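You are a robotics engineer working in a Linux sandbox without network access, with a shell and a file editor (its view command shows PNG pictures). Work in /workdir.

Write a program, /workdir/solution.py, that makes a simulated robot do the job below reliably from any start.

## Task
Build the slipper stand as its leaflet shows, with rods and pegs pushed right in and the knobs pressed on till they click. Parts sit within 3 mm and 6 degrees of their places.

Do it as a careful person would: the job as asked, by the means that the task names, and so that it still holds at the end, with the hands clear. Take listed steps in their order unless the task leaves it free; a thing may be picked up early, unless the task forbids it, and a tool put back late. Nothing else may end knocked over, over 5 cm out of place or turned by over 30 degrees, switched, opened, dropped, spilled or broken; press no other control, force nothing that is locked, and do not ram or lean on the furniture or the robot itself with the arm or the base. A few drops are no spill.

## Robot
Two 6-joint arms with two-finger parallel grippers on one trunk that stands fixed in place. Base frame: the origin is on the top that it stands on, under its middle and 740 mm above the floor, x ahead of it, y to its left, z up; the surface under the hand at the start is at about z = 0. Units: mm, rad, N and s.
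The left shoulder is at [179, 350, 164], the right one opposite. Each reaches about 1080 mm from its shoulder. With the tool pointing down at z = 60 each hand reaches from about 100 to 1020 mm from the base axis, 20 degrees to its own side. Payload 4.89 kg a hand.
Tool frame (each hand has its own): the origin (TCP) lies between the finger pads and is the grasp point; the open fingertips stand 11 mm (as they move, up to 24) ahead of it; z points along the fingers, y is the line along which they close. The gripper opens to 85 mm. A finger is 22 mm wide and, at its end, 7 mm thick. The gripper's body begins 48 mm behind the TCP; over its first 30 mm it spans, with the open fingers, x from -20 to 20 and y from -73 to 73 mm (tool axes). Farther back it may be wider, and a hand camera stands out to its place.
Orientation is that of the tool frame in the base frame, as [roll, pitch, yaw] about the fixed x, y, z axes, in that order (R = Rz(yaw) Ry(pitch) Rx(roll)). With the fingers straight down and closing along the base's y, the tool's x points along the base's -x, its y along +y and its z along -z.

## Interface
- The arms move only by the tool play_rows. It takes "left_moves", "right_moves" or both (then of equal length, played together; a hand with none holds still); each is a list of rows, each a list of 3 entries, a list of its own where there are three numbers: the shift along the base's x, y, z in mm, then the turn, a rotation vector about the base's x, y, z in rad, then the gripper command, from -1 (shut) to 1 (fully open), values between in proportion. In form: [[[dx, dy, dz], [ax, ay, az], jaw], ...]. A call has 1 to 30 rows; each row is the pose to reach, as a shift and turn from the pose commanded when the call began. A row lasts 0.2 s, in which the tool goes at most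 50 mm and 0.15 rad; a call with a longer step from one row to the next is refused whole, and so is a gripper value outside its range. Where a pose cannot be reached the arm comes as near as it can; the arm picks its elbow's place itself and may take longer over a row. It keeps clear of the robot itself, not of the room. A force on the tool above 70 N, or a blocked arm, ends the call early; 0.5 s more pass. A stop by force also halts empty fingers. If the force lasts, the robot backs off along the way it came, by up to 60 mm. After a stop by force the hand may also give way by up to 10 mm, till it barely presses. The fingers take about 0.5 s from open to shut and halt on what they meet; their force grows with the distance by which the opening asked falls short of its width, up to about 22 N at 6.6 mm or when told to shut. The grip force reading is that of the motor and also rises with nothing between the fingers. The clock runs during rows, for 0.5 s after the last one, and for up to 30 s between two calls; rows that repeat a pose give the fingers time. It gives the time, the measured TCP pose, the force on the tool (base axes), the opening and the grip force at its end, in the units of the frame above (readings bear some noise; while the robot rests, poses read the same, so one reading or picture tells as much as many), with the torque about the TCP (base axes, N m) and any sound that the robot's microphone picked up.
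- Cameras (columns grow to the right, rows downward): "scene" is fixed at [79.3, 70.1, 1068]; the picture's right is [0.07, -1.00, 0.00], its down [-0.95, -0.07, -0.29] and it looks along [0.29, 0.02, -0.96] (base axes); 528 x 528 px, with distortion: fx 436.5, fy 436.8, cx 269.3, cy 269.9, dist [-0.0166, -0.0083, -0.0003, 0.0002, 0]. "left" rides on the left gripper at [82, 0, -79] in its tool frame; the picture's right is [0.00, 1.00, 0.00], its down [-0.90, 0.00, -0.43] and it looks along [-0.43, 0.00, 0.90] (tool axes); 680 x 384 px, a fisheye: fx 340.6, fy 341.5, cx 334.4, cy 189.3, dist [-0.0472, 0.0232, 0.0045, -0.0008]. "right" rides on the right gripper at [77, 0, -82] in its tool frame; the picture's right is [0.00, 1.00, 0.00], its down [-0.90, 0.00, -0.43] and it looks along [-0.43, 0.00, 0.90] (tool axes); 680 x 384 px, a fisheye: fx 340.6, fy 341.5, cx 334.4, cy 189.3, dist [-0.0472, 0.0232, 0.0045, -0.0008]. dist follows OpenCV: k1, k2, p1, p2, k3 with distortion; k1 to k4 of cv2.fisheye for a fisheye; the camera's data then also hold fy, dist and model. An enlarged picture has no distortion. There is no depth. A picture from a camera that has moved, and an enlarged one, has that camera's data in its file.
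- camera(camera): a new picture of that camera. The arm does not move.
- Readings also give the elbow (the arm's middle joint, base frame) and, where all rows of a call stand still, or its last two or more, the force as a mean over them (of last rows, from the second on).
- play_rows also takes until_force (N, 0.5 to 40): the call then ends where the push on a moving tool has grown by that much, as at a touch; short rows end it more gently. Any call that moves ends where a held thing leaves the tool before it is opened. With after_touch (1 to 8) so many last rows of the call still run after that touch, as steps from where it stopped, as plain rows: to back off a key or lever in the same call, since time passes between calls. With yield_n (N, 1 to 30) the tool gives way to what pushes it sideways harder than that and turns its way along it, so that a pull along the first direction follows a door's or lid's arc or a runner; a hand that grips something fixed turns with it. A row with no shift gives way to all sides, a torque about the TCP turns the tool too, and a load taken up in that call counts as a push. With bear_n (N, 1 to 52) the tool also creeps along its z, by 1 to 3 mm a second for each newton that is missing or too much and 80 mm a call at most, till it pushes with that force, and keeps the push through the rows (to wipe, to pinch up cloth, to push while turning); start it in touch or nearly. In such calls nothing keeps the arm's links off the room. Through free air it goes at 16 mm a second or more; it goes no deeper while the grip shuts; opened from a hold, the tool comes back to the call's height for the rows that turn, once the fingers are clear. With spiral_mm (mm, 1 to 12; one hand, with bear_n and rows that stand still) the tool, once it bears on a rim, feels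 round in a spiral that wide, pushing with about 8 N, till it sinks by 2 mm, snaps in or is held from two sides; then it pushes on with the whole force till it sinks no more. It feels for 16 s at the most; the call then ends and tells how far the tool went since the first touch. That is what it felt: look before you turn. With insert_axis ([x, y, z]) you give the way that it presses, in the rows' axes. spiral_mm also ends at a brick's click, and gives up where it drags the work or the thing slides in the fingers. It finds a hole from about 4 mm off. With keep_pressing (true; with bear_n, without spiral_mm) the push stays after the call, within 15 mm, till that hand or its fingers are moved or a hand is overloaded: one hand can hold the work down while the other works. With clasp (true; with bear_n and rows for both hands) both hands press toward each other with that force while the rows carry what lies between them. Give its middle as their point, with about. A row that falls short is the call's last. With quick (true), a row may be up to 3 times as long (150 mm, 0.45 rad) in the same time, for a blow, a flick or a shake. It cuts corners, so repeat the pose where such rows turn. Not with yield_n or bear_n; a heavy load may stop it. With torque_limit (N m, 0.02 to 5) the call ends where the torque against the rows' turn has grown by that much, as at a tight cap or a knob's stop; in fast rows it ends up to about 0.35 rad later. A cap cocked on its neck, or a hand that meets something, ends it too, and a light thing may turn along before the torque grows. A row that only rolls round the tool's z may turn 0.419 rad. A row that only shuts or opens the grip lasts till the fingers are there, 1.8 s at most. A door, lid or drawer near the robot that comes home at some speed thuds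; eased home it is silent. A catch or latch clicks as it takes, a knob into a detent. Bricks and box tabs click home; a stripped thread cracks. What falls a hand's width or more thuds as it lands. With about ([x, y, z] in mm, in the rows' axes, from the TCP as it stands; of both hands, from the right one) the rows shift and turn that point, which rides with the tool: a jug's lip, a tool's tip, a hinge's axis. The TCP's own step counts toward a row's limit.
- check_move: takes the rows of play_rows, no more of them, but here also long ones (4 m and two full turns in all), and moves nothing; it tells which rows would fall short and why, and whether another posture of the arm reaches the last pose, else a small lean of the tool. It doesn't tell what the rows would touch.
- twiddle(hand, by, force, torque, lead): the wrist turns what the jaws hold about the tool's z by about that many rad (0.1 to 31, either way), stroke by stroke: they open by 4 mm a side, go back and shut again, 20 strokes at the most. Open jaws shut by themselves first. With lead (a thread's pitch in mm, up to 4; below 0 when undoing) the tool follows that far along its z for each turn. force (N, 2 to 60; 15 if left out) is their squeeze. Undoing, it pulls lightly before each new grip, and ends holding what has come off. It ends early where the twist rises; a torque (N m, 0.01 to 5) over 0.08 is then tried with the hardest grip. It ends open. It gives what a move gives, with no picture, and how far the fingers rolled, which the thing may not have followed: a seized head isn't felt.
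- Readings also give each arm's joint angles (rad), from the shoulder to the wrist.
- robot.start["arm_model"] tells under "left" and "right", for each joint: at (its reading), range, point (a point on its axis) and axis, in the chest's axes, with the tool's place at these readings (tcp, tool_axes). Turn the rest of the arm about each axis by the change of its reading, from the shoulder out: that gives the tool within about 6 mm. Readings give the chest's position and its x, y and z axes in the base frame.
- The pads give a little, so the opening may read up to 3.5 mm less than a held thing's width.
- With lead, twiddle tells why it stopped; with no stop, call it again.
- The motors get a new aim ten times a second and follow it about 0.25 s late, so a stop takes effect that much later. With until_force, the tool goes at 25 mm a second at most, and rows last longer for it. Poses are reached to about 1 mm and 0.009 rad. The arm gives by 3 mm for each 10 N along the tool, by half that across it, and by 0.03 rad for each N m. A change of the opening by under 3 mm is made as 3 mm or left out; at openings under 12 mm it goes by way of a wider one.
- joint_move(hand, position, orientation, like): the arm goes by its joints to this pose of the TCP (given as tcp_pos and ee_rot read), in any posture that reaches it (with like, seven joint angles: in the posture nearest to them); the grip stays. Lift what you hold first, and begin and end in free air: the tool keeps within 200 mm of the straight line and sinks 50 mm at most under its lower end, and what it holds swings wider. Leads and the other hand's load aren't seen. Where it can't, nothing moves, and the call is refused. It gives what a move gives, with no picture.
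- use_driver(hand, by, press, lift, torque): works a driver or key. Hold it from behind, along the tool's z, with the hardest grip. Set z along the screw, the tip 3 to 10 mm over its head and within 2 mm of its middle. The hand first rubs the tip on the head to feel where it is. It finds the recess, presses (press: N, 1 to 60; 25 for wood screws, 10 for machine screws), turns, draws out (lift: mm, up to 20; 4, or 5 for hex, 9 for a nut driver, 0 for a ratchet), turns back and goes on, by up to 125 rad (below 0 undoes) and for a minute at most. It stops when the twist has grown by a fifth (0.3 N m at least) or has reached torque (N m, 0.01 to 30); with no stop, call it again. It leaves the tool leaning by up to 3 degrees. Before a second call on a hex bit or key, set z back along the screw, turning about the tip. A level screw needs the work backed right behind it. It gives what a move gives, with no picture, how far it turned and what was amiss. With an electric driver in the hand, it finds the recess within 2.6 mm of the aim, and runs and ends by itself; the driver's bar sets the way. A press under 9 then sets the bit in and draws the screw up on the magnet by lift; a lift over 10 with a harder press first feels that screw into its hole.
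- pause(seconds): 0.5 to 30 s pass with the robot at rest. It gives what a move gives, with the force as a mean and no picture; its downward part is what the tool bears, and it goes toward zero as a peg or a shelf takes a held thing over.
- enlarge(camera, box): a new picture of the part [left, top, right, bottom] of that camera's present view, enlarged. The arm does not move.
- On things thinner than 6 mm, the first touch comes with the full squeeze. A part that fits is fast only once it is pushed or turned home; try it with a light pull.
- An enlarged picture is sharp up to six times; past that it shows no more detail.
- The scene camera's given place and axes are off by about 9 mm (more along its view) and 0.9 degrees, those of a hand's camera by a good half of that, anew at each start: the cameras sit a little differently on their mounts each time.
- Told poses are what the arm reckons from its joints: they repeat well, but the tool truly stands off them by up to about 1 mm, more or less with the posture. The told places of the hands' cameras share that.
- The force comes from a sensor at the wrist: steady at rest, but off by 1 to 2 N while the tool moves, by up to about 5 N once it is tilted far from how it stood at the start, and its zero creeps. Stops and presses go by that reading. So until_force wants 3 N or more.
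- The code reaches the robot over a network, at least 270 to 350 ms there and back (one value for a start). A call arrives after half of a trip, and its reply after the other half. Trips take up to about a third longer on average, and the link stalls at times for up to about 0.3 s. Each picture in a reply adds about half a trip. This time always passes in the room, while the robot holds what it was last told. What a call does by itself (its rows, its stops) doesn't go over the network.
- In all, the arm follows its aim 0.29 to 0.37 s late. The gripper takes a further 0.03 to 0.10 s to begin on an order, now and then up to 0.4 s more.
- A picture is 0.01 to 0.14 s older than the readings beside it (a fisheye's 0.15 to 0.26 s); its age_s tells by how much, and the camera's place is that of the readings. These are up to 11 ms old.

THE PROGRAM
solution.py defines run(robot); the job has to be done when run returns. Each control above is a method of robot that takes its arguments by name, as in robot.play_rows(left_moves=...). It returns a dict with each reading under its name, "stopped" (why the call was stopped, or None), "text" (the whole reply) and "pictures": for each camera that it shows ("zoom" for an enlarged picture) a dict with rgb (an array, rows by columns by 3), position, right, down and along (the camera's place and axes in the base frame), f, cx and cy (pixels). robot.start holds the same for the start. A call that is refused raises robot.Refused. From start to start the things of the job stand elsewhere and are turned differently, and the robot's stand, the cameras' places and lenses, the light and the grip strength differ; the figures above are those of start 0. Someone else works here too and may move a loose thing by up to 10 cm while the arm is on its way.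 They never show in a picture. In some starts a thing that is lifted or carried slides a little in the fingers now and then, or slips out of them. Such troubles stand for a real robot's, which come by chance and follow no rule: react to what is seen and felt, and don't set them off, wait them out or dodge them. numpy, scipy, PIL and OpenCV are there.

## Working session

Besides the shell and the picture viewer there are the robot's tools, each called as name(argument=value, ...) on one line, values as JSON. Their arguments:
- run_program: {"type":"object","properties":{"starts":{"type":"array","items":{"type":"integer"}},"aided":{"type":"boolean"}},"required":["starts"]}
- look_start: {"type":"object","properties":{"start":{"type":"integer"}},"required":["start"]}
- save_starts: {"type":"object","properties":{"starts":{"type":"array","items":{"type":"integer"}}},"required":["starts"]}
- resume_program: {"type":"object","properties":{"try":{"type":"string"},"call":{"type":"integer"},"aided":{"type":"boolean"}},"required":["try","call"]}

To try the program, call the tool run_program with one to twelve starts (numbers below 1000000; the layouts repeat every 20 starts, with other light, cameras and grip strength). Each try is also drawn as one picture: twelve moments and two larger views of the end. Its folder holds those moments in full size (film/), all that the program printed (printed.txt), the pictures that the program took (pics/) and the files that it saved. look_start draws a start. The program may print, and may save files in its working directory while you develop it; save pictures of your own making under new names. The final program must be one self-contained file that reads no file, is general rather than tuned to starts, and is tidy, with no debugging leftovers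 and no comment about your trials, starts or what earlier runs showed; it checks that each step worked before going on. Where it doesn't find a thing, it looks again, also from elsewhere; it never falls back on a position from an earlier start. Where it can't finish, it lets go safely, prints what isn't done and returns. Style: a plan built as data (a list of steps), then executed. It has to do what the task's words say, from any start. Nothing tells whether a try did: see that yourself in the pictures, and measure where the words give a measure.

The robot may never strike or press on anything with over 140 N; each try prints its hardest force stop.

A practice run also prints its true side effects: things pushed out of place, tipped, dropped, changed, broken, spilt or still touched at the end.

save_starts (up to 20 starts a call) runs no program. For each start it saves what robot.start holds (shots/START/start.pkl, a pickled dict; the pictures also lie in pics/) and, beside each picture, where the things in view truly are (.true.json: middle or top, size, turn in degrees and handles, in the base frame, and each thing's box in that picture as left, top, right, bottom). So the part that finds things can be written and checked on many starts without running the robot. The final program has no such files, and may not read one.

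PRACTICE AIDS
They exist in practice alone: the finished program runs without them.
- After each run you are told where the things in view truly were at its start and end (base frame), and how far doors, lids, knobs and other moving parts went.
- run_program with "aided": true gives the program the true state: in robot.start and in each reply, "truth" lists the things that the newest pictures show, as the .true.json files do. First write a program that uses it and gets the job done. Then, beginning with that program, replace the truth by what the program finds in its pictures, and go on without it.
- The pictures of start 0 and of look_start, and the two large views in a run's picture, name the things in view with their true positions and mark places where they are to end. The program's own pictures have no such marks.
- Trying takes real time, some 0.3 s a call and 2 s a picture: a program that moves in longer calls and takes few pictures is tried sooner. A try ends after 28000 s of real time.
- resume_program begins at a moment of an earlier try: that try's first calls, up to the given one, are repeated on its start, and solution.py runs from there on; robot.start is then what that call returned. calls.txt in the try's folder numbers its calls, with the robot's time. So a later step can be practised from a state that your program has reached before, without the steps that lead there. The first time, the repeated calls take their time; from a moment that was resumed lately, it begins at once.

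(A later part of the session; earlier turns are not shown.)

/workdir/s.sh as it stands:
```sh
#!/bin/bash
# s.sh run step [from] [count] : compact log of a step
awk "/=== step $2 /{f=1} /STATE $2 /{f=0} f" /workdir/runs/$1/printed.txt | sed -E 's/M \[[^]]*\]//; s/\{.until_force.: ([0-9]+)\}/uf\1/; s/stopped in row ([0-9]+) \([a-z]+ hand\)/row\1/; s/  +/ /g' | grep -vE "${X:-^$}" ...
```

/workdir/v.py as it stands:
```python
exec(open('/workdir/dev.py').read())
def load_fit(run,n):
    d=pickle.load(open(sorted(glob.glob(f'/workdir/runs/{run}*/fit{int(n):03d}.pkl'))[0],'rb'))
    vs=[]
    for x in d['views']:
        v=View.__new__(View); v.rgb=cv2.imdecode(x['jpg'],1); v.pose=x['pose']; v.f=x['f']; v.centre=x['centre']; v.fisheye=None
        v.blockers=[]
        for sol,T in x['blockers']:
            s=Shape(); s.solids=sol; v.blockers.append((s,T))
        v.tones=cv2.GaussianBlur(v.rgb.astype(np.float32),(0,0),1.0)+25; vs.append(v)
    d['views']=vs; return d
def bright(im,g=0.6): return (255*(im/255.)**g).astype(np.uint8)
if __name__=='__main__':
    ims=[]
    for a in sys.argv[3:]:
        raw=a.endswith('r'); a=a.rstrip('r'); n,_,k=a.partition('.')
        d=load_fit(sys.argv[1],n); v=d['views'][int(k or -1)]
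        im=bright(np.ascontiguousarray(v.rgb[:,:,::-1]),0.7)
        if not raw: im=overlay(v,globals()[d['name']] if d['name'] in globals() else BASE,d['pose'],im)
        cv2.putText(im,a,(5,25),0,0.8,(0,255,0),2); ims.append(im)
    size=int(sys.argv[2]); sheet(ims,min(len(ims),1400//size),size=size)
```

```bash
cd /workdir; cat dev.py build.sh; ls runs | tail -15; ls
```

```text
import pickle,glob,os,sys
for f in sorted(glob.glob('/workdir/src/[a-e]_*.py')): exec(compile(open(f).read(),f,'exec'))
np.set_printoptions(precision=2,suppress=True,linewidth=170)
def overlay(v,shape,pose,img=None,col=(0,255,255)):
    img=np.ascontiguousarray(v.rgb[:,:,::-1]).copy() if img is None else img
    e=Edges(v,shape,pose,2.5)
    if len(e.world):
        o,w=e.nearest(max(.5,1.5*e.pixel))
        for p,ww in zip(v.project(e.world),w):
            cv2.circle(img,tuple(int(round(c*16)) for c in p),24,col if ww>0.1 else (255,0,255),-1,cv2.LINE_AA,4)
    return img
def sheet(ims,cols=3,out='/tmp/m.png',size=None):
    if size: ims=[cv2.resize(i,(size,int(size*i.shape[0]/i.shape[1])),interpolation=cv2.INTER_AREA) for i in ims]
    h=max(i.shape[0] for i in ims); w=max(i.shape[1] for i in ims)
    W=np.zeros((h*((len(ims)+cols-1)//cols),w*cols,3),np.uint8)
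    for k,i in enumerate(ims): W[k//cols*h:k//cols*h+i.shape[0],k%cols*w:k%cols*w+i.shape[1]]=i
    cv2.imwrite(out,W)
def rect(v,T,xr,yr,s=4):
    X,Y=np.meshgrid(np.arange(xr[0]*s,xr[1]*s)/s,np.arange(yr[0]*s,yr[1]*s)/s)
    return v.sample(v.rgb,v.project(apply(T,np.dstack([X,Y,0*X]))))
def pp(T): return '(%.2f %.2f %.2f | y%.2f p%.2f r%.2f)'%(*T[:3,3],*Rotation.from_matrix(T[:3,:3]).as_euler('ZYX',degrees=True))
#!/bin/bash
# usage: build.sh extra.py...  -> solution.py = src/[a-e]* + extras
cd /workdir; cat src/[a-e]_*.py "$@" > solution.py
023_start2
023_start3
024_start2
025_start14
026_start14
027_start10
027_start11
027_start12
027_start13
027_start15
027_start4
027_start5
027_start6
027_start7
027_start9
build.sh
cal0.pkl
dbg.py
dev.py
g.sh
lib0.py
mk.sh
mont.py
pics
refit.py
runs
s.sh
shots
solution.py
src
src_v1
start0
t1.py
t2.py
t3.py
t4.py
t5.py
t6.py
t7.py
t8.py
t9.py
v.py
x1.py
x2.py
x3.py
x4.py
x_survey.py
```

View /workdir/start0/pics/000_scene.png

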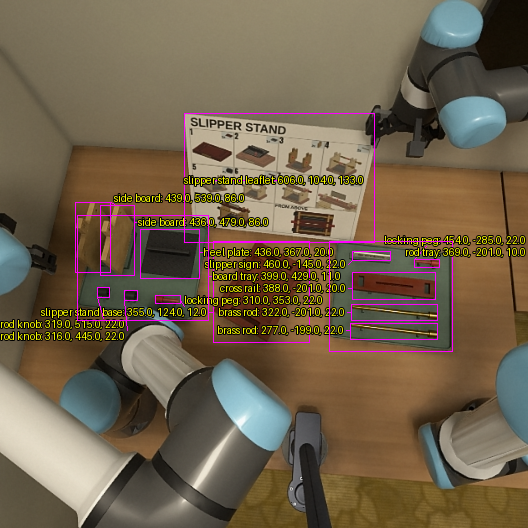

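```bash
cd /workdir && W=230 ./s.sh 027_start6 10 1 45; echo ......; W=230 ./s.sh 027_start13 10 1 32
```

```text
=== step 10 right peg
 #565 r n9 [408.3, -235.9, 422.3] F [-0.3, -0.7, 0.8] w 85.2 
found peg [(0.74, '(421.0 -309.5 22.3|y-89.6 p0.0 r0.0)')]
lean 0 372
 #568 r n14 [420.7, -329.6, 175.2] F [-0.2, -0.1, 1.2] w 30.0 
 fit344 PEG (421.2 -307.2 22.5|y-92.5 p-0.0 r0.0) 0.91
 #570 r n2 [419.9, -326.9, 90.1] F [-0.2, -0.2, 0.0] w 30.0 
 fit345 PEG (421.1 -307.3 22.8|y-92.5 p0.0 r0.0) 0.94
 #572 r n1 [420.1, -327.0, 73.9] F [0.1, -0.8, 0.6] w 30.0 
 #573 r n6 uf5 [420.4, -326.9, 45.0] F [-0.1, -0.5, 0.6] w 30.0 
 #574 r n3 [420.4, -326.9, 45.0] F [0.4, -0.1, 1.0] w 14.8 
width 14.8 force [ 0.4 -0.1 1. ]
 #575 r n3 [420.0, -326.9, 74.8] F [0.1, -0.7, 0.3] w 14.8 
width 14.8 force [-0.2 -0.7 0.3] [ 0.09 -0.02 0.02]
 #577 r n12 [414.2, -305.6, 229.9] F [0.0, -1.6, -0.1] w 0.0 heard: thud / row5: the held thing left the tool; the commanded pose is now the measured one
TROUBLE the right hand was stopped: row5: the held thing left the tool; the commanded pose is now the measured one
=== step 10 right peg
 #581 r n16 [408.6, -236.2, 422.2] F [0.6, -1.6, 0.5] w 0.0 
found peg [(0.4, '(527.5 -305.0 22.3|y64.2 p0.0 r0.0)')]
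TROUBLE no peg is to be seen
=== step 10 right peg
 #585 r n1 [408.5, -236.3, 422.2] F [0.7, -2.0, 0.5] w 0.0 
found peg [(0.39, '(527.5 -305.0 22.3|y64.2 p0.0 r0.0)')]
TROUBLE no peg is to be seen
 
['4:the rod does not go in', '5:the rod is stuck', '5:the rod does not go in', '10:the right hand was stopped: row5: the held th', '10:no peg is to be seen', '10:no peg is to be seen', 'GAVE UP']
......
=== step 10 right peg
 #362 r n9 [398.6, -298.4, 422.3] F [-0.5, 1.2, 0.5] w 85.2 
found peg [(0.75, '(415.5 -377.5 22.3|y-89.6 p0.0 r0.0)')]
lean 0 356
 #365 r n14 [415.8, -397.9, 174.5] F [0.0, 0.4, 0.1] w 30.4 
 fit172 PEG (413.9 -375.0 22.4|y-89.9 p-0.0 r0.0) 0.91
 #367 r n2 [413.9, -394.7, 89.8] F [-0.3, 0.8, 0.5] w 30.4 
 fit173 PEG (413.8 -375.0 22.2|y-89.8 p0.1 r0.0) 0.94
 #369 r n1 [414.2, -394.6, 72.9] F [0.0, 1.0, 0.5] w 30.4 
 #370 r n6 uf5 [413.5, -394.7, 44.5] F [-0.5, 0.7, 0.9] w 30.4 
 #371 r n3 [413.7, -394.7, 44.6] F [-0.7, 0.8, 0.7] w 14.4 
width 14.4 force [-0.7 0.8 0.7]
 #372 r n3 [413.6, -394.7, 74.8] F [0.1, 0.8, -0.3] w 14.4 
width 14.4 force [-0.2 0.5 -0.2] [-0.08 -0.03 -0.02]
 #374 r n12 [340.9, -146.7, 209.4] F [-0.5, 0.6, 0.3] w 0.0 heard: thud / row11: the held thing left the tool; the commanded pose is now the measured one
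TROUBLE the right hand was stopped: row11: the held thing left the tool; the commanded pose is now the measured one
 #377 r n3 [340.9, -146.8, 209.4] F [-0.4, 0.4, 0.3] w 8.0 
 #378 r n4 uf15 [340.9, -146.7, 229.7] F [-0.7, 0.8, -0.4] w 8.0 
=== step 10 right peg
 #380 r n16 [398.9, -298.4, 422.6] F [-0.3, 0.7, 0.2] w 8.0 
found peg [(0.74, '(334.5 -202.0 22.3|y68.8 p0.0 r0.0)')]
lean 0 368
 #383 r n16 [341.4, -183.4, 174.9] F [0.0, 0.2, 0.6] w 30.0 
 fit174 PEG (336.5 -199.0 22.1|y66.7 p-0.0 r0.0) 0.39
TROUBLE the peg is not where it was
 #387 r n3 [341.4, -183.3, 175.1] F [-0.4, 0.3, 0.5] w 38.0 
 #388 r n10 uf15 [341.4, -183.3, 229.8] F [-0.3, 0.7, -0.2] w 38.0 
=== step 10 right peg
 #389 r n19 [398.3, -297.7, 422.2] F [-0.4, 1.0, 0.3] w 38.0 
found peg [(0.72, '(336.0 -202.0 22.3|y68.8 p0.0 r0.0)')]
lean 0 369
 #392 r n16 [343.4, -183.4, 174.3] F [0.1, 0.4, 1.0] w 30.0 
```

```bash
cd /workdir && for s in 4 5 6 7 9 10 11 12 13 15; do echo "== $s"; grep -E "^(width|lean)" runs/027_start$s/printed.txt | awk '{printf "%s ", $2} END {print ""}'; done; ls runs/027_start6 | grep -v '^fit' | head -30
```

```text
== 4
0 9.9 9.9 0 25.8 25.8 0 25.8 25.8 -8 18.7 18.7 0 18.4 18.4 0 21.8 21.8 0 21.8 21.8 0 43.9 43.9 0 15.0 15.0 0 15.0 15.0 0 4.1 4.1 
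== 5
0 10.1 10.1 0 26.0 26.0 0 26.0 26.0 -38 18.9 18.9 -8 18.9 18.9 -8 22.1 22.1 -8 21.6 21.6 0 44.1 44.1 0 14.7 14.7 8 14.7 14.7 0 4.0 4.0 
== 6
0 10.0 10.0 0 26.0 26.0 0 26.0 26.0 -8 18.9 18.9 0 18.9 18.9 -8 22.0 22.0 -8 22.0 22.0 0 43.9 43.9 0 14.8 14.8 
== 7
0 10.1 10.1 0 26.0 26.0 0 26.0 26.0 -8 18.8 18.8 0 18.4 18.4 -8 22.0 22.0 -8 22.0 22.0 0 44.1 44.1 0 14.8 14.8 8 14.4 14.4 0 4.0 4.0 
== 9
0 9.9 9.9 0 26.0 26.0 0 26.0 26.0 -28 18.9 18.9 -8 18.9 18.9 -20 24.4 22.1 -14 23.9 22.1 0 43.9 43.9 0 14.7 14.7 28 0.0 0.0 20 14.0 13.6 0 3.9 3.9 
== 10
0 10.0 10.0 0 26.0 26.0 0 26.0 26.0 0 18.9 18.9 0 18.9 18.9 -8 21.6 21.6 0 21.6 21.6 0 43.9 43.9 0 14.4 14.4 8 14.4 14.4 0 4.0 4.0 
== 11
0 10.0 10.0 0 25.9 25.9 0 25.9 25.9 0 18.4 18.4 0 18.4 18.4 0 21.6 21.6 0 21.6 21.6 0 43.9 43.9 0 14.8 14.8 0 14.8 14.8 0 4.0 4.0 
== 12
0 9.9 9.9 0 26.0 26.0 0 26.0 26.0 
== 13
0 10.0 10.0 0 26.0 26.0 0 26.0 26.0 -14 18.8 18.8 -8 18.8 18.8 -14 24.4 22.0 -14 24.0 22.0 0 44.0 44.0 0 14.4 14.4 0 0 
== 15
0 10.0 10.0 0 26.0 26.0 0 26.0 26.0 -8 18.8 18.8 0 18.4 18.4 -8 22.0 22.0 0 21.6 21.6 0 44.0 44.0 0 14.8 14.8 8 14.8 14.8 0 4.0 4.0 
calls.txt
film
film.png
pics
printed.txt
solution.py
state_0.pkl
state_1.pkl
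state_2.pkl
state_3.pkl
state_4.pkl
state_5.pkl
state_6.pkl
state_7.pkl
state_8.pkl
state_9.pkl
```

```bash
cd /workdir && for s in 4 5 6 7 9 10 11 12 13 15; do echo "== $s"; awk '/=== step/{printf "\n %s:",$3} /^load/{gsub(/[(|]/," "); printf " [%s,%s,%s]",$2,$4,$6} END{print ""}' runs/027_start$s/printed.txt | grep '\[' | cut -c1-150; done | head -130; grep -l "left the tool" runs/*/printed.txt
```

```text
== 4
 1: [-1.4,32.9,p0.1] [-1.5,32.6,p-0.4]
 2: [-0.9,138.3,p0.3] [-0.9,138.4,p0.2]
 3: [-1.8,137.7,p-0.1] [-1.7,137.7,p-0.0]
 4: [-93.4,15.7,p1.2] [-94.6,15.9,p0.7] [-94.2,16.7,p1.2] [-94.3,16.8,p1.2]
 5: [-94.3,16.6,p1.5] [-95.0,16.8,p1.2] [-94.6,16.8,p1.5] [-94.7,15.8,p0.7]
 6: [-2.3,20.6,p0.3] [-2.2,20.4,p0.3]
 7: [-1.8,20.6,p0.1] [-1.7,20.6,p0.1]
 9: [0.2,27.7,p0.2] [0.3,27.7,p0.3]
 10: [-19.4,23.8,p-0.8] [-19.5,23.9,p-0.7]
 11: [-18.2,25.0,p-0.5] [-18.3,25.1,p-0.7]
 13: [-0.8,41.4,p0.0] [-0.9,41.4,p-0.0]
== 5
 1: [0.0,33.2,p-0.0] [0.1,33.1,p-0.1]
 2: [0.2,137.3,p-0.4] [0.6,137.6,p-0.1]
 3: [1.4,142.9,p0.1] [1.2,142.8,p0.0]
 4: [-95.2,16.9,p-0.1] [-95.8,18.5,p0.3] [-95.9,19.4,p0.7] [-95.9,18.6,p0.1] [-96.0,18.1,p-0.2] [-95.4,15.0,p-1.6] [-95.6,14.2,p-2.2] [-94.9,10.1,p-4.
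 4: [-95.5,10.2,p-4.6] [-95.0,8.3,p-5.3] [-95.5,9.1,p-5.3] [-95.4,8.5,p-5.7]
 5: [-96.6,15.5,p0.2] [-93.8,21.7,p6.4] [-92.6,19.6,p6.2] [-94.1,20.3,p5.4]
 6: [-2.8,22.2,p-0.1] [-2.7,22.1,p0.1]
 7: [-3.7,23.0,p-0.9] [-3.6,22.8,p-1.1] [-3.5,22.6,p-1.1] [-3.3,22.4,p-1.1] [-3.1,22.2,p-1.2] [-3.1,22.1,p-1.1]
 7: [-3.1,22.0,p-0.9] [-3.0,21.8,p-0.9] [-2.9,21.8,p-0.9] [-2.9,21.7,p-0.8]
 9: [-3.6,23.2,p-1.6] [-3.6,23.2,p-1.6]
 10: [-20.5,21.9,p-0.2] [-20.5,22.0,p-0.1]
 11: [-19.5,24.6,p-1.4] [-19.3,24.4,p-1.3]
 13: [-1.3,40.8,p-0.3] [-1.4,41.0,p-0.4]
== 6
 1: [1.3,37.0,p0.1] [0.4,37.1,p0.2]
 2: [0.9,138.4,p0.4] [0.8,138.5,p0.3]
 3: [2.1,138.1,p0.6] [2.1,138.3,p0.7]
 4: [-96.3,16.2,p0.8] [-95.8,16.0,p1.1] [-95.6,16.4,p1.4] [-95.3,16.3,p1.6] [-95.8,16.4,p1.3] [-95.3,16.3,p1.7] [-96.0,15.6,p0.7] [-95.2,14.2,p0.6]
 4: [-95.8,13.6,p-0.2] [-95.8,13.3,p-0.4] [-95.8,13.8,p-0.1] [-95.5,13.9,p0.1] [-95.7,14.1,p0.1] [-95.2,13.3,p-0.1] [-95.5,12.7,p-0.6] [-95.6,12.4,p-0
 5: [-96.1,15.6,p0.4] [-95.8,15.7,p0.7]
 5: [-95.4,14.9,p0.6] [-96.4,15.7,p0.2] [-97.6,16.5,p-0.1] [-94.4,15.1,p1.4] [-94.8,15.6,p1.4] [-95.5,14.8,p0.4] [-95.8,14.4,p-0.1] [-95.0,12.0,p-0.9]
 5: [-95.5,12.2,p-1.2] [-96.9,12.5,p-1.9] [-96.7,12.8,p-1.6] [-96.0,12.0,p-1.6]
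 6: [-4.6,21.9,p-0.4] [-4.6,21.7,p-0.4]
 7: [-4.2,21.7,p0.3] [-4.0,21.5,p0.5]
 9: [0.0,22.4,p0.4] [-0.0,22.5,p0.3]
== 7
 1: [1.5,33.4,p0.0] [1.6,33.3,p0.0]
 2: [1.8,144.1,p0.3] [1.8,144.3,p0.3]
 3: [2.3,137.4,p0.3] [2.4,142.1,p0.3]
 4: [-96.1,15.6,p0.7] [-96.2,15.9,p0.7] [-95.7,16.7,p1.6] [-96.2,16.2,p0.9]
 5: [-96.1,16.1,p0.6] [-94.5,15.8,p1.7] [-93.8,15.3,p1.9] [-95.7,17.9,p2.1]
 6: [-6.3,24.3,p-0.7] [-6.2,24.1,p-0.9] [-6.0,23.9,p-1.0] [-5.9,23.7,p-1.0] [-5.7,23.5,p-1.0] [-5.6,23.3,p-0.8]
 6: [-5.5,23.1,p-0.8] [-5.4,23.0,p-0.7] [-5.1,22.4,p-0.1] [-4.9,22.1,p-0.0]
 7: [-5.5,23.7,p-0.7] [-5.4,23.5,p-0.9]
 9: [-2.6,22.0,p0.5] [-2.6,22.2,p0.3]
 10: [-20.9,22.4,p0.1] [-21.0,22.4,p0.1]
 11: [-21.0,22.5,p-0.4] [-21.2,22.7,p-0.5]
 13: [-0.1,41.2,p0.5] [-0.1,41.2,p0.5]
== 9
 1: [0.3,33.6,p0.1] [0.3,33.4,p-0.2]
 2: [1.3,137.6,p0.1] [1.8,137.8,p0.3]
 3: [1.8,137.2,p0.2] [1.9,137.3,p0.2]
 4: [-95.9,15.3,p0.3] [-96.1,15.8,p0.5] [-95.9,16.0,p0.7] [-96.1,16.6,p1.0]
 5: [-95.7,15.1,p0.4] [-93.3,14.3,p1.5] [-93.4,15.2,p2.0] [-95.2,16.5,p1.4] [-95.4,16.3,p1.1] [-95.1,13.9,p-0.1]
 6: [-4.4,22.6,p-0.2] [-4.3,22.5,p-0.1]
 7: [-4.7,23.1,p-0.4] [-4.5,22.9,p-0.5]
 9: [-0.4,23.4,p-0.1] [-0.4,23.3,p-0.1]
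 10: [-19.6,22.3,p-0.1] [-19.6,22.4,p-0.0]
 11: [-20.3,24.2,p0.4] [-20.6,24.5,p0.4]
 13: [0.0,41.4,p-0.2] [0.0,41.5,p-0.3]
== 10
 1: [0.2,33.5,p0.3] [0.2,33.3,p0.1]
 2: [1.2,137.2,p0.0] [1.3,137.3,p0.0]
 3: [0.9,137.4,p0.1] [1.2,137.7,p0.3]
 4: [-95.9,15.2,p0.8] [-95.4,14.7,p0.8] [-95.5,15.2,p1.1] [-95.4,15.0,p1.1]
 5: [-96.2,15.5,p0.8] [-94.1,14.6,p1.9] [-94.0,14.9,p2.0] [-95.6,15.7,p1.4] [-95.3,15.1,p1.3] [-95.6,14.3,p0.6]
 6: [-2.9,21.8,p0.0] [-2.9,21.8,p0.0]
 7: [-2.8,19.9,p0.1] [-2.7,19.7,p0.3]
 9: [-1.1,21.8,p-0.1] [-1.1,21.7,p-0.1]
 10: [-20.9,22.6,p-0.1] [-21.1,22.8,p-0.2]
 11: [-19.5,23.2,p-0.4] [-19.3,23.0,p-0.3] [-19.2,22.9,p-0.3] [-19.2,22.9,p-0.3]
 13: [-0.8,40.9,p0.2] [-0.9,41.1,p0.1]
== 11
 1: [-1.7,33.1,p0.3] [-1.7,32.8,p0.1]
 2: [-1.9,137.5,p0.2] [-1.9,137.5,p0.2]
 3: [-2.0,137.3,p-0.0] [-1.9,137.3,p0.0]
 4: [-94.7,16.5,p1.1] [-94.4,16.4,p1.2] [-94.2,16.8,p1.6] [-94.4,15.8,p0.9]
 5: [-94.4,17.1,p1.4] [-93.7,16.5,p1.7] [-93.2,16.5,p2.1] [-94.1,17.5,p1.9]
 6: [-2.7,19.9,p0.3] [-2.8,20.1,p0.2]
 7: [-2.3,20.4,p0.4] [-2.4,20.6,p0.4]
 9: [0.5,22.1,p0.1] [0.5,22.2,p-0.2]
 10: [-19.3,22.6,p-0.3] [-19.2,22.6,p-0.3]
 11: [-19.9,22.6,p0.5] [-20.0,22.6,p0.5]
 13: [0.9,41.1,p-0.1] [0.9,40.9,p-0.1]
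== 12
 1: [4.7,34.5,p-2.5] [8.1,23.8,p-1.7] [8.1,34.6,p-5.8] [7.8,49.0,p-6.9]
 2: [1.3,137.3,p-0.0] [1.6,137.7,p0.2]
 3: [0.9,137.5,p0.1] [-0.1,133.5,p-0.4] [0.8,133.5,p0.0] [-0.0,133.5,p-0.3] [0.3,133.4,p-0.2] [0.0,133.5,p-0.3]
 3: [0.3,133.5,p-0.2] [-0.3,133.4,p-0.6] [0.4,133.5,p-0.1] [0.1,133.3,p-0.3] [0.4,133.5,p-0.2] [0.8,133.2,p-0.0]
 3: [0.4,133.5,p-0.2] [-0.6,133.5,p-0.6] [0.6,133.5,p-0.0] [-0.8,133.5,p-0.7] [0.8,133.5,p0.0] [-0.6,133.5,p-0.6]
== 13
 1: [0.1,36.0,p0.2] [0.0,35.8,p-0.0]
 2: [-0.6,137.9,p-0.1] [-0.3,138.0,p0.0]
 3: [0.1,137.9,p0.1] [0.1,137.9,p0.1]
 4: [-94.7,15.3,p0.2] [-94.1,14.4,p0.1] [-93.6,14.6,p0.6] [-94.1,14.8,p0.3]
 5: [-94.6,14.2,p0.3] [-93.0,13.5,p1.1] [-92.6,13.4,p1.3] [-94.8,15.3,p0.7]
 6: [-0.8,21.1,p0.1] [-0.9,21.2,p0.1]
 7: [-1.1,21.4,p-0.4] [-1.2,21.4,p-0.3]
 9: [1.7,22.0,p-0.4] [1.7,22.0,p-0.4]
== 15
 1: [-0.4,33.5,p-0.1] [-0.5,33.4,p-0.3]
 2: [0.5,137.7,p-0.3] [0.7,137.9,p-0.2]
 3: [0.5,137.2,p-0.1] [0.5,137.3,p-0.1]
 4: [-95.1,16.2,p1.5] [-95.6,16.5,p1.2] [-95.7,16.1,p0.8] [-95.1,16.4,p1.6]
 5: [-95.5,16.3,p0.6] [-94.1,15.5,p1.3] [-94.9,16.0,p0.9] [-94.3,16.8,p1.9]
 6: [-4.9,22.4,p-0.5] [-5.0,22.5,p-0.6]
 7: [-4.7,21.1,p-0.0] [-5.0,21.4,p-0.0]
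 9: [-0.2,23.2,p-0.1] [-0.2,23.2,p-0.1]
 10: [-20.3,21.9,p-0.2] [-20.5,22.0,p-0.1]
 11: [-21.1,23.1,p0.4] [-21.3,23.4,p0.3]
 13: [-0.6,41.2,p0.0] [-0.6,41.2,p-0.1]
runs/011_start0/printed.txt
runs/027_start13/printed.txt
runs/027_start6/printed.txt
```

```bash
cd /workdir && grep -nE "fit[0-9]+ (KNOB|PEG) |=== step (6|7|10|11)" runs/027_start10/printed.txt | head -30; W=200 ./s.sh 027_start7 6 1 24
```

```text
427:=== step 6 back knob
433:   fit154 KNOB (286.2 463.6 22.5|y-89.7 p0.0 r0.0) 0.84
435:   fit155 KNOB (286.3 463.8 23.0|y-89.7 p0.0 r0.0) 0.86
448:   fit157 KNOB (419.7 287.0 116.3|y-86.7 p0.0 r7.9) 0.70
452:   fit159 KNOB (421.3 265.0 116.1|y-86.6 p-0.0 r8.0) 0.74
481:   fit162 KNOB (422.3 240.6 115.0|y-86.4 p-0.0 r-0.0) 0.68
484:=== step 7 front knob
489:   fit163 KNOB (285.6 533.5 22.5|y-89.5 p0.0 r-0.0) 0.86
491:   fit164 KNOB (285.8 533.5 22.4|y-89.6 p0.0 r-0.0) 0.84
504:   fit166 KNOB (311.9 279.5 117.1|y-86.7 p-0.4 r-0.0) 0.61
508:   fit168 KNOB (313.4 258.1 116.8|y-86.6 p-0.1 r0.2) 0.68
537:   fit171 KNOB (314.7 233.5 115.4|y-86.5 p-0.0 r-0.0) 0.82
597:=== step 10 right peg
602:   fit184 PEG (459.0 -258.5 22.4|y-90.4 p0.0 r-0.0) 0.93
604:   fit185 PEG (459.1 -258.6 22.9|y-90.4 p-0.1 r-0.0) 0.94
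632:   fit190 PEG (380.9 48.4 152.1|y-86.5 p0.1 r0.0) 0.84
635:=== step 11 left peg
641:   fit191 PEG (285.7 370.7 22.5|y89.7 p0.1 r-0.0) 0.92
643:   fit192 PEG (285.7 370.7 21.9|y89.7 p0.2 r-0.0) 0.91
682:   fit199 PEG (369.5 228.0 152.1|y93.7 p0.1 r0.0) 0.84
707:   fit202 PEG (381.8 47.7 152.3|y-86.6 p0.2 r-0.0) 0.80
710:   fit204 PEG (370.2 227.6 152.1|y93.5 p0.0 r0.0) 0.80
767:   fit224 KNOB (423.1 241.3 115.3|y-86.6 p0.0 r-0.0) 0.81
775:   fit229 PEG (382.0 48.0 152.6|y-86.6 p0.1 r-0.0) 0.83
778:   fit231 PEG (370.0 227.9 152.2|y93.5 p0.0 r0.0) 0.73
814:   fit242 PEG (381.8 48.6 152.6|y-86.6 p0.1 r0.0) 0.82
817:   fit244 PEG (370.0 228.2 152.1|y93.7 p0.2 r0.0) 0.75
833:   fit253 KNOB (423.1 241.2 115.3|y-86.7 p0.0 r-0.0) 0.81
841:   fit258 PEG (381.9 48.7 152.8|y-86.7 p0.1 r-0.0) 0.80
844:   fit260 PEG (370.0 228.4 152.2|y93.4 p0.0 r0.0) 0.78
=== step 6 back knob
 #254 r n11 [380.3, -329.9, 330.1] F [-0.4, 0.7, -0.9] w 85.1 
 #255 l n3 [411.1, 402.2, 422.8] F [0.3, 0.7, -1.1] w 85.1 
found knob [(0.69, '(254.0 487.0 22.3|y88.0 p0.0 r0.0)'), (0.65, '(254.0 416.5 22.3|y88.0 p0.0 r0.0)'), (0.34, '(518.0 302.5 22.3|y0.0 p0.0 r0.0)')]
lean -8 197
 #260 l n14 [273.3, 420.4, 170.4] F [0.4, 0.4, -0.7] w 40.1 
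 fit168 KNOB (254.2 417.4 22.4|y-88.8 p0.0 r0.0) 0.84
 #262 l n2 [261.8, 421.7, 86.7] F [-0.1, 0.6, -0.1] w 40.1 
 fit169 KNOB (254.2 417.5 22.0|y-88.7 p0.1 r0.0) 0.88
 #264 l n1 [259.4, 422.4, 69.4] F [0.0, 0.8, 0.3] w 40.1 
 #265 l n6 uf5 [255.8, 422.4, 42.2] F [0.5, 0.4, 0.0] w 40.1 
 #266 l n3 [255.8, 422.6, 44.4] F [-1.7, 0.0, 7.4] w 22.0 
width 22.0 force [-1.7 0. 7.4]
 #267 l n4 [255.2, 421.7, 71.3] F [0.4, 0.4, -0.5] w 22.0 
width 22.0 force [ 0.3 0.4 -0.3] [-0.04 0.07 -0.03]
 #269 l n13 [411.4, 243.1, 139.0] F [-0.2, -0.2, 0.1] w 22.0 
 #270 r n13 [420.1, -37.5, 157.6] F [-0.5, 0.0, -0.6] w 0.0 
 #271 r n5 uf5 [419.9, -37.9, 132.4] F [-0.2, 0.4, -0.9] w 0.0 
 #272 r n5 uf4 [419.6, -24.2, 132.1] F [-0.4, -0.1, -0.9] w 0.0 
prop (116.3 54.7 132.1|y-0.4 p0.1 r180.0)
 fit170 KNOB~ (411.7 238.9 116.4|y-88.6 p0.3 r7.8) 0.40
 fit171 KNOB (412.5 236.6 114.4|y-88.6 p0.9 r7.8) 0.71
load (-6.3 0.9 24.3|y-180.0 p-0.7 r-172.0) 0.71
 #274 l n2 [410.9, 224.3, 139.7] F [0.3, 0.2, -0.8] w 22.0 
```

```bash
cd /workdir && python v.py 027_start10 460 154r 155r 163r 184r 185r 191r
```

```text
(no output)
```

View /tmp/m.png

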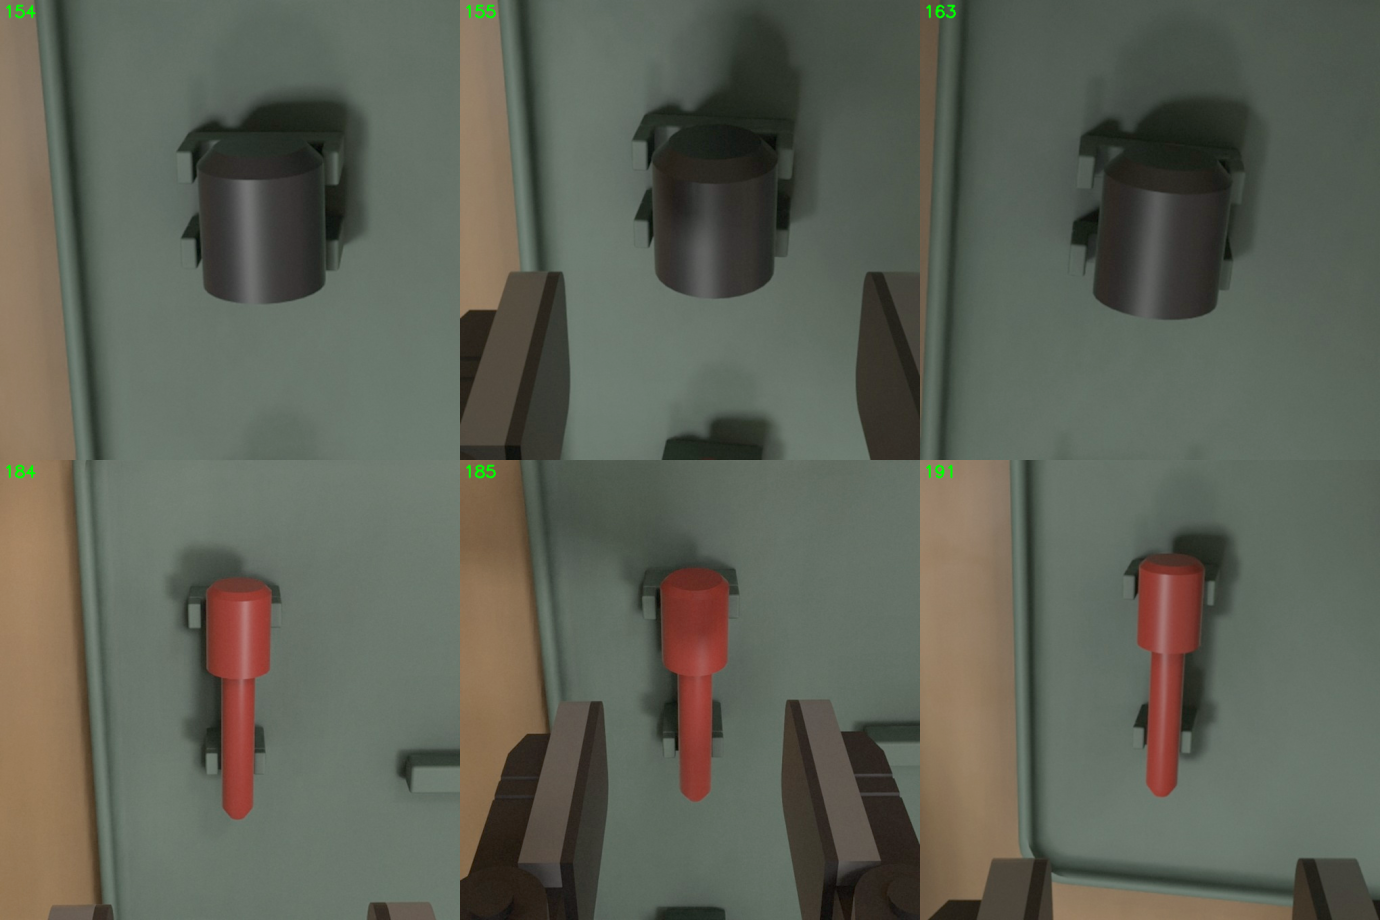

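```bash
cd /workdir && grep -B6 -A3 "left the tool" runs/011_start0/printed.txt | cut -c1-220; echo; W=170 X='fit[0-9]+ (BASE|BOARD)|^board' ./s.sh 027_start6 4 12 75
```

```text
   fit012 BASE (355.3 122.5 0.3|y-25.7 p0.0 r0.0) share 0.91 d [ 0.26 -0.62  0.28] [ 0.01  0.   -0.21]
   #28 r n1  [441.9, 81.1, 53.1] F [0.1, -0.1, 0.0] M [-0.02, 0.03, 0.02] w 22.0 0.0 
   #29 r n4 {'until_force': 6} [442.3, 81.0, 42.6] F [0.0, -0.4, 0.0] M [0.04, 0.0, 0.02] w 22.0 0.2 
   #30 r n3  [441.7, 81.1, 42.8] F [-2.4, 0.9, 0.2] M [0.12, 0.01, 0.1] w 17.5 21.4 
   #31 r n17  [382.6, 12.5, 41.7] F [-4.9, 1.1, -0.2] M [0.08, 0.24, 1.06] w 25.1 21.8 
   #32 r n3  [382.9, 12.5, 41.7] F [0.0, 0.0, 2.6] M [0.13, -0.21, 0.58] w 24.7 22.3 
   #33 r n2  [385.6, 12.8, 102.8] F [0.0, -0.5, -0.7] M [0.05, -0.02, -0.01] w 22.0 0.1 stopped in row 2 (right hand): the held thing left the tool; the commanded pose is now the measured one
TROUBLE the right hand was stopped: stopped in row 2 (right hand): the held thing left the tool; the commanded pose is now the measured one
   #34 r n3  [385.6, 12.9, 102.9] F [0.1, -0.3, -0.8] M [0.02, 0.0, -0.02] w 30.0 0.0 
   #35 r n2  [386.0, 13.2, 182.9] F [-0.1, -0.4, -0.9] M [0.02, -0.02, 0.0] w 30.0 0.0 
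=== step 0 base, label to the front

 #157 r n3 [242.8, -318.1, 37.9] F [-0.7, 0.2, 1.4] w 18.9 
width 18.9 force [-0.7 0.2 1.4]
 #158 r n4 [242.5, -317.8, 67.2] F [-0.4, 0.8, -0.3] w 18.9 
width 18.9 force [-0.2 0.7 -0.3] [-0.17 -0.03 0. ]
 #160 r n11 [393.7, -238.0, 132.3] F [0.0, 0.1, 0.5] w 18.9 
 fit107 ROD~ (402.3 -142.0 115.9|y-95.4 p-0.5 r8.0) 0.62
 fit108 ROD (402.2 -142.4 115.9|y-95.4 p-0.7 r8.0) 0.67
load (-96.3 0.1 16.2|y0.3 p0.8 r-172.1) 0.62
 #162 l n18 [361.0, 4.5, 202.1] F [2.3, -1.5, 0.1] w 85.2 
 #164 l n9 [453.1, -4.4, 211.4] F [-0.7, 0.3, -0.5] w 85.2 
 fit113 ROD (400.7 -142.7 116.8|y-95.1 p0.2 r8.0) 0.86
witness [117.98 51.14 117.08] own [117.16 53.02 115. ] 0.86
 #166 r n2 [397.5, -216.3, 130.6] F [-0.2, -0.8, -0.4] w 18.9 
 fit114 ROD~ (405.3 -120.8 116.8|y-94.9 p0.1 r8.0) 0.62
 fit115 ROD (405.4 -120.8 116.1|y-94.9 p-0.3 r8.0) 0.83
load (-95.8 1.0 16.0|y-0.3 p1.1 r-172.1) 0.83
 #168 l n9 [360.5, 4.8, 202.6] F [2.3, -1.8, 0.5] w 85.2 
 #170 l n9 [452.7, -5.2, 210.9] F [-1.0, 0.0, -0.5] w 85.2 
 fit120 ROD (405.4 -121.0 115.7|y-95.1 p0.1 r8.0) 0.77
witness [ 95.98 53.54 115.9 ] own [ 95.8 53.21 115.49] 0.77
 #172 r n1 uf5 [397.9, -213.4, 130.3] F [0.1, -0.2, -0.5] w 18.9 
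 #173 r n1 uf5 [399.0, -209.5, 131.8] F [-0.3, -0.9, -0.6] w 18.9 
lined (191.9 54.9 116.4|y0.5 p-0.0 r7.9) [ 88.9 54.06 116.38]
 #174 r n4 uf5 [401.4, -187.6, 131.9] F [-0.3, -0.8, -0.1] w 18.9 
part (169.9 55.1 116.2|y0.5 p-0.2 r7.9) 167.9
 #175 l n4 [468.3, 157.1, 210.4] F [-1.3, -0.4, -0.7] w 85.2 
 #176 r n20 uf5 [411.5, -72.5, 131.7] F [-2.1, -1.5, 0.4] w 18.9 
 #177 r n2 uf5 [412.7, -60.8, 131.6] F [-2.7, -1.1, 0.6] w 18.9 
part (42.6 54.4 115.9|y0.3 p-0.2 r7.8) 40.6
 fit121 ROD~ (421.2 34.5 116.2|y-95.2 p-0.8 r8.0) 0.86
load (-95.6 0.7 16.4|y-0.2 p1.4 r-172.1) 0.86
 #179 l n9 [376.3, 165.6, 202.1] F [2.2, -1.5, 0.6] w 85.2 
 #181 l n9 [468.0, 156.8, 210.8] F [-1.3, -0.1, -0.4] w 85.2 
 fit126 ROD (421.7 34.5 116.6|y-95.1 p-0.1 r8.0) 0.88
witness [-60.42 54.98 116.31] own [-60.38 54.66 114.8 ] 0.88
 #183 r n2 [411.0, -55.4, 131.4] F [0.7, -1.1, 2.8] w 18.9 
 fit127 ROD~ (420.6 39.9 117.1|y-95.5 p-0.1 r8.2) 0.81
 fit128 ROD (420.6 39.7 116.9|y-95.6 p-0.5 r8.2) 0.90
load (-95.3 0.4 16.3|y0.0 p1.6 r-172.1) 0.9
 #185 l n9 [376.3, 166.0, 202.4] F [2.1, -1.4, 0.3] w 85.2 
 #187 l n9 [468.7, 156.7, 210.9] F [-1.0, -0.3, -0.3] w 85.2 
 fit133 ROD (420.5 40.8 116.8|y-95.3 p0.5 r8.2) 0.86
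witness [-66.55 53.47 117.66] own [-65.43 54.18 116.05] 0.86
 #189 r n1 uf5 [412.3, -52.6, 130.9] F [0.9, -1.2, 3.9] w 18.9 row1: TOUCH
lined (33.5 54.1 116.5|y0.2 p0.5 r8.0) [-69.51 53.66 117.42]
 #190 r n4 uf5 [413.4, -36.9, 131.4] F [-0.4, -1.2, 4.1] w 18.9 row4: TOUCH
part (17.8 53.7 116.5|y0.2 p0.2 r8.1) 15.8
 #191 r n4 uf15 [411.4, -58.4, 130.5] F [-0.4, 2.4, 5.1] w 18.9 
 fit134 ROD~ (420.6 37.5 117.0|y-95.4 p0.4 r8.2) 0.81
 fit135 ROD (420.6 37.0 116.6|y-95.4 p-0.2 r8.2) 0.86
load (-95.8 0.5 16.4|y-0.1 p1.3 r-172.1) 0.81
 #193 l n9 [376.0, 166.1, 202.5] F [2.4, -1.4, 0.5] w 85.2 
 #195 l n9 [468.3, 157.2, 211.1] F [-0.9, -0.2, -0.4] w 85.2 
 fit140 ROD (420.0 37.5 117.5|y-95.3 p1.3 r8.2) 0.88
witness [-63.16 53.28 119.75] own [-63.28 54.03 117.6 ] 0.88
 #197 r n2 [411.7, -54.5, 130.7] F [-0.1, 0.4, -0.3] w 18.9 
 fit141 ROD~ (420.6 40.8 115.9|y-95.2 p-0.2 r8.1) 0.62
 fit142 ROD (420.8 40.2 115.4|y-95.2 p-0.9 r8.1) 0.95
load (-95.3 0.7 16.3|y-0.3 p1.7 r-172.1) 0.95
 #199 l n9 [376.3, 166.6, 202.5] F [2.6, -1.4, 0.3] w 85.2 
 #201 l n9 [468.5, 157.0, 211.3] F [-1.0, 0.2, -0.7] w 85.2 
 fit147 ROD (420.9 41.3 116.2|y-95.3 p0.4 r8.1) 0.83
witness [-67.04 53.84 116.96] own [-66.01 53.54 113.77] 0.83
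 #203 r n1 uf5 [412.6, -52.8, 130.7] F [-0.2, -0.5, 3.3] w 18.9 
 #204 r n1 uf5 [413.0, -48.8, 130.7] F [-1.0, -1.7, 6.3] w 18.9 
lined (29.8 54.1 117.1|y0.3 p0.8 r8.0) [-73.2 53.62 118.44]
 #205 r n3 uf5 [414.4, -37.1, 131.2] F [-0.3, -0.8, 4.7] w 18.9 row3: TOUCH
part (18.1 54.4 116.7|y0.3 p0.3 r8.0) 16.1
 #206 r n4 uf15 [412.4, -58.0, 129.9] F [-1.7, 2.7, 5.1] w 18.9 
 fit148 ROD~ (421.3 37.8 116.8|y-95.2 p0.8 r8.1) 0.86
load (-96.0 0.6 15.6|y-0.1 p0.7 r-172.1) 0.86
 #208 l n9 [376.1, 165.9, 202.9] F [2.6, -1.6, 0.3] w 85.2 
 #210 l n9 [468.3, 156.6, 211.1] F [-0.5, -0.3, -0.4] w 85.2 
 fit153 ROD (420.8 36.6 118.4|y-95.1 p2.1 r8.1) 0.86
witness [-62.3 53.88 122.1 ] own [-63.59 54.29 118.23] 0.86
```

```bash
cd /workdir && W=150 X='fit[0-9]+|^board|# *[0-9]+ l ' ./s.sh 027_start6 5 10 24; echo ....; W=150 X='fit[0-9]+|^board|# *[0-9]+ l ' ./s.sh 027_start5 4 9 40
```

```text
width 18.9 force [-0.8 -0.3 0.1]
 #310 r n4 [285.0, -319.7, 68.0] F [0.4, -0.2, -0.3] w 18.9 
width 18.9 force [ 0.4 0.1 -0.1] [-0.08 0.08 0. ]
 #312 r n10 [287.5, -226.8, 132.2] F [-0.1, -0.1, 0.5] w 18.5 
load (-96.1 0.3 15.6|y0.1 p0.4 r179.9) 0.68
witness [117.61 -54.38 116.65] own [117.97 -54.53 115.72] 0.92
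 #318 r n2 [289.4, -206.6, 130.2] F [0.1, -0.9, -0.1] w 18.5 
load (-95.8 0.4 15.7|y0.1 p0.7 r179.9) 0.83
witness [ 96.51 -55.44 116.44] own [ 96.69 -53.88 114.79] 0.84
 #324 r n1 uf5 [291.1, -202.5, 129.8] F [0.3, 0.0, -0.7] w 18.5 
 #325 r n1 uf5 [292.5, -199.6, 130.5] F [0.4, -0.5, -0.6] w 18.5 
lined (192.3 -53.0 116.5|y0.5 p0.1 r-0.1) [ 89.28 -53.81 116.68]
 #326 r n4 uf5 [294.6, -177.8, 129.6] F [-0.6, -0.1, -0.1] w 18.5 
part (170.4 -53.0 115.4|y0.5 p-0.0 r-0.1) 168.4
 #328 r n20 uf5 [304.4, -64.8, 130.9] F [-2.7, -0.1, 0.5] w 18.5 row20: TOUCH
part (56.9 -53.9 117.1|y0.6 p0.2 r-0.3) 54.9
TROUBLE the rod is stuck
 #331 r n20 uf15 [294.4, -180.4, 130.0] F [-0.7, 0.0, 0.0] w 18.5 
 #332 r n8 uf15 [290.5, -227.2, 130.3] F [-0.2, 0.7, -0.4] w 18.5 
=== step 5 front rod
 #336 r n7 [287.7, -227.4, 130.7] F [0.4, 0.0, -0.7] w 18.5 
load (-95.4 1.1 14.9|y-0.4 p0.6 r179.9) 0.86
witness [110.6 -53.38 116.71] own [117.95 -53.52 115.78] 0.83
 #342 r n2 [289.7, -213.3, 129.5] F [0.5, -0.7, -0.1] w 18.5 
....
touched early [-0.21 0.66 -3.09 0. 0. -0. ]
 #152 r n3 [220.5, -336.2, 37.3] F [-1.1, 0.0, 0.3] w 18.9 
width 18.9 force [-1.1 0. 0.3]
 #153 r n3 [220.5, -336.4, 67.2] F [-0.4, -0.3, -1.3] w 18.9 
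width 18.9 force [-0.7 -0.4 -1.1] [-0.02 -0.02 0.01]
 #156 r n13 [361.5, -248.5, 135.0] F [0.6, -0.3, -0.3] w 18.9 
load (-95.2 0.4 16.9|y-0.0 p-0.1 r-142.2) 0.83
witness [117.13 52.56 114.64] own [117.64 52.79 116.19] 0.89
 #162 r n2 [365.9, -228.6, 134.6] F [0.2, -1.0, -0.5] w 18.9 
load (-95.8 0.4 18.5|y0.0 p0.3 r-142.2) 0.89
witness [ 96.82 54.52 114.79] own [ 96.63 54.89 114.91] 0.8
 #168 r n1 uf5 [365.5, -223.9, 135.6] F [0.2, -1.0, -0.4] w 18.9 
 #169 r n1 uf5 [367.2, -221.6, 135.1] F [0.1, -0.7, -0.4] w 18.9 
lined (192.2 54.7 116.5|y0.0 p-0.1 r37.8) [ 89.24 54.6 116.38]
 #170 r n4 uf5 [368.7, -199.4, 134.4] F [-0.1, -0.7, -0.1] w 18.9 
part (170.0 54.0 115.8|y0.0 p-0.1 r37.8) 168.0
 #172 r n20 uf5 [380.4, -84.5, 135.0] F [-0.6, -0.9, 0.8] w 18.9 
 #173 r n2 uf5 [380.6, -72.7, 135.2] F [0.3, -0.8, 0.7] w 18.9 
part (42.7 53.5 116.8|y0.0 p0.1 r37.8) 40.7
load (-95.9 0.0 19.4|y0.2 p0.7 r-142.1) 0.89
witness [-60.07 54.87 116.8 ] own [-59.79 55.5 114.5 ] 0.86
 #179 r n2 [381.1, -67.7, 135.5] F [0.4, -0.8, 1.1] w 18.9 
load (-95.9 0.1 18.6|y0.1 p0.1 r-142.1) 0.92
witness [-65.22 54.21 116.19] own [-64.98 54.69 115.29] 0.85
 #185 r n1 uf5 [381.4, -63.1, 135.4] F [0.0, -1.7, 3.2] w 18.9 
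 #186 r n1 uf5 [381.7, -61.1, 134.8] F [0.6, -2.1, 4.0] w 18.9 
lined (30.6 53.7 116.4|y0.2 p0.2 r37.6) [-72.44 53.38 116.86]
 #187 r n4 uf5 [383.7, -48.3, 134.2] F [-0.6, -2.6, 3.1] w 18.9 row4: TOUCH
part (17.7 54.4 115.3|y0.2 p-0.0 r37.7) 15.7
 #188 r n4 uf15 [381.5, -69.7, 133.4] F [0.3, 0.5, 2.7] w 18.9 
load (-96.0 0.4 18.1|y-0.1 p-0.2 r-142.1) 0.96
witness [-62.28 54.73 120.77] own [-63.21 54.38 114.72] 0.85
 #194 r n2 [381.5, -65.3, 134.6] F [-0.4, -0.2, 1.8] w 18.9 
load (-95.4 0.2 15.0|y0.0 p-1.6 r-142.2) 0.92
witness [-66.09 54.74 116.57] own [-66.36 54.49 115.13] 0.86
 #200 r n1 uf5 [380.9, -61.8, 134.6] F [0.4, -1.3, 3.2] w 18.9 
 #201 r n1 uf5 [381.5, -59.2, 133.4] F [-1.3, -1.1, 4.3] w 18.9 
lined (30.2 53.5 115.9|y0.0 p0.4 r37.8) [-72.82 53.38 116.6 ]
 #202 r n4 uf5 [382.8, -47.8, 133.2] F [0.3, -2.5, 2.4] w 18.9 row4: TOUCH
part (18.8 53.7 115.1|y0.1 p-0.0 r37.9) 16.8
```

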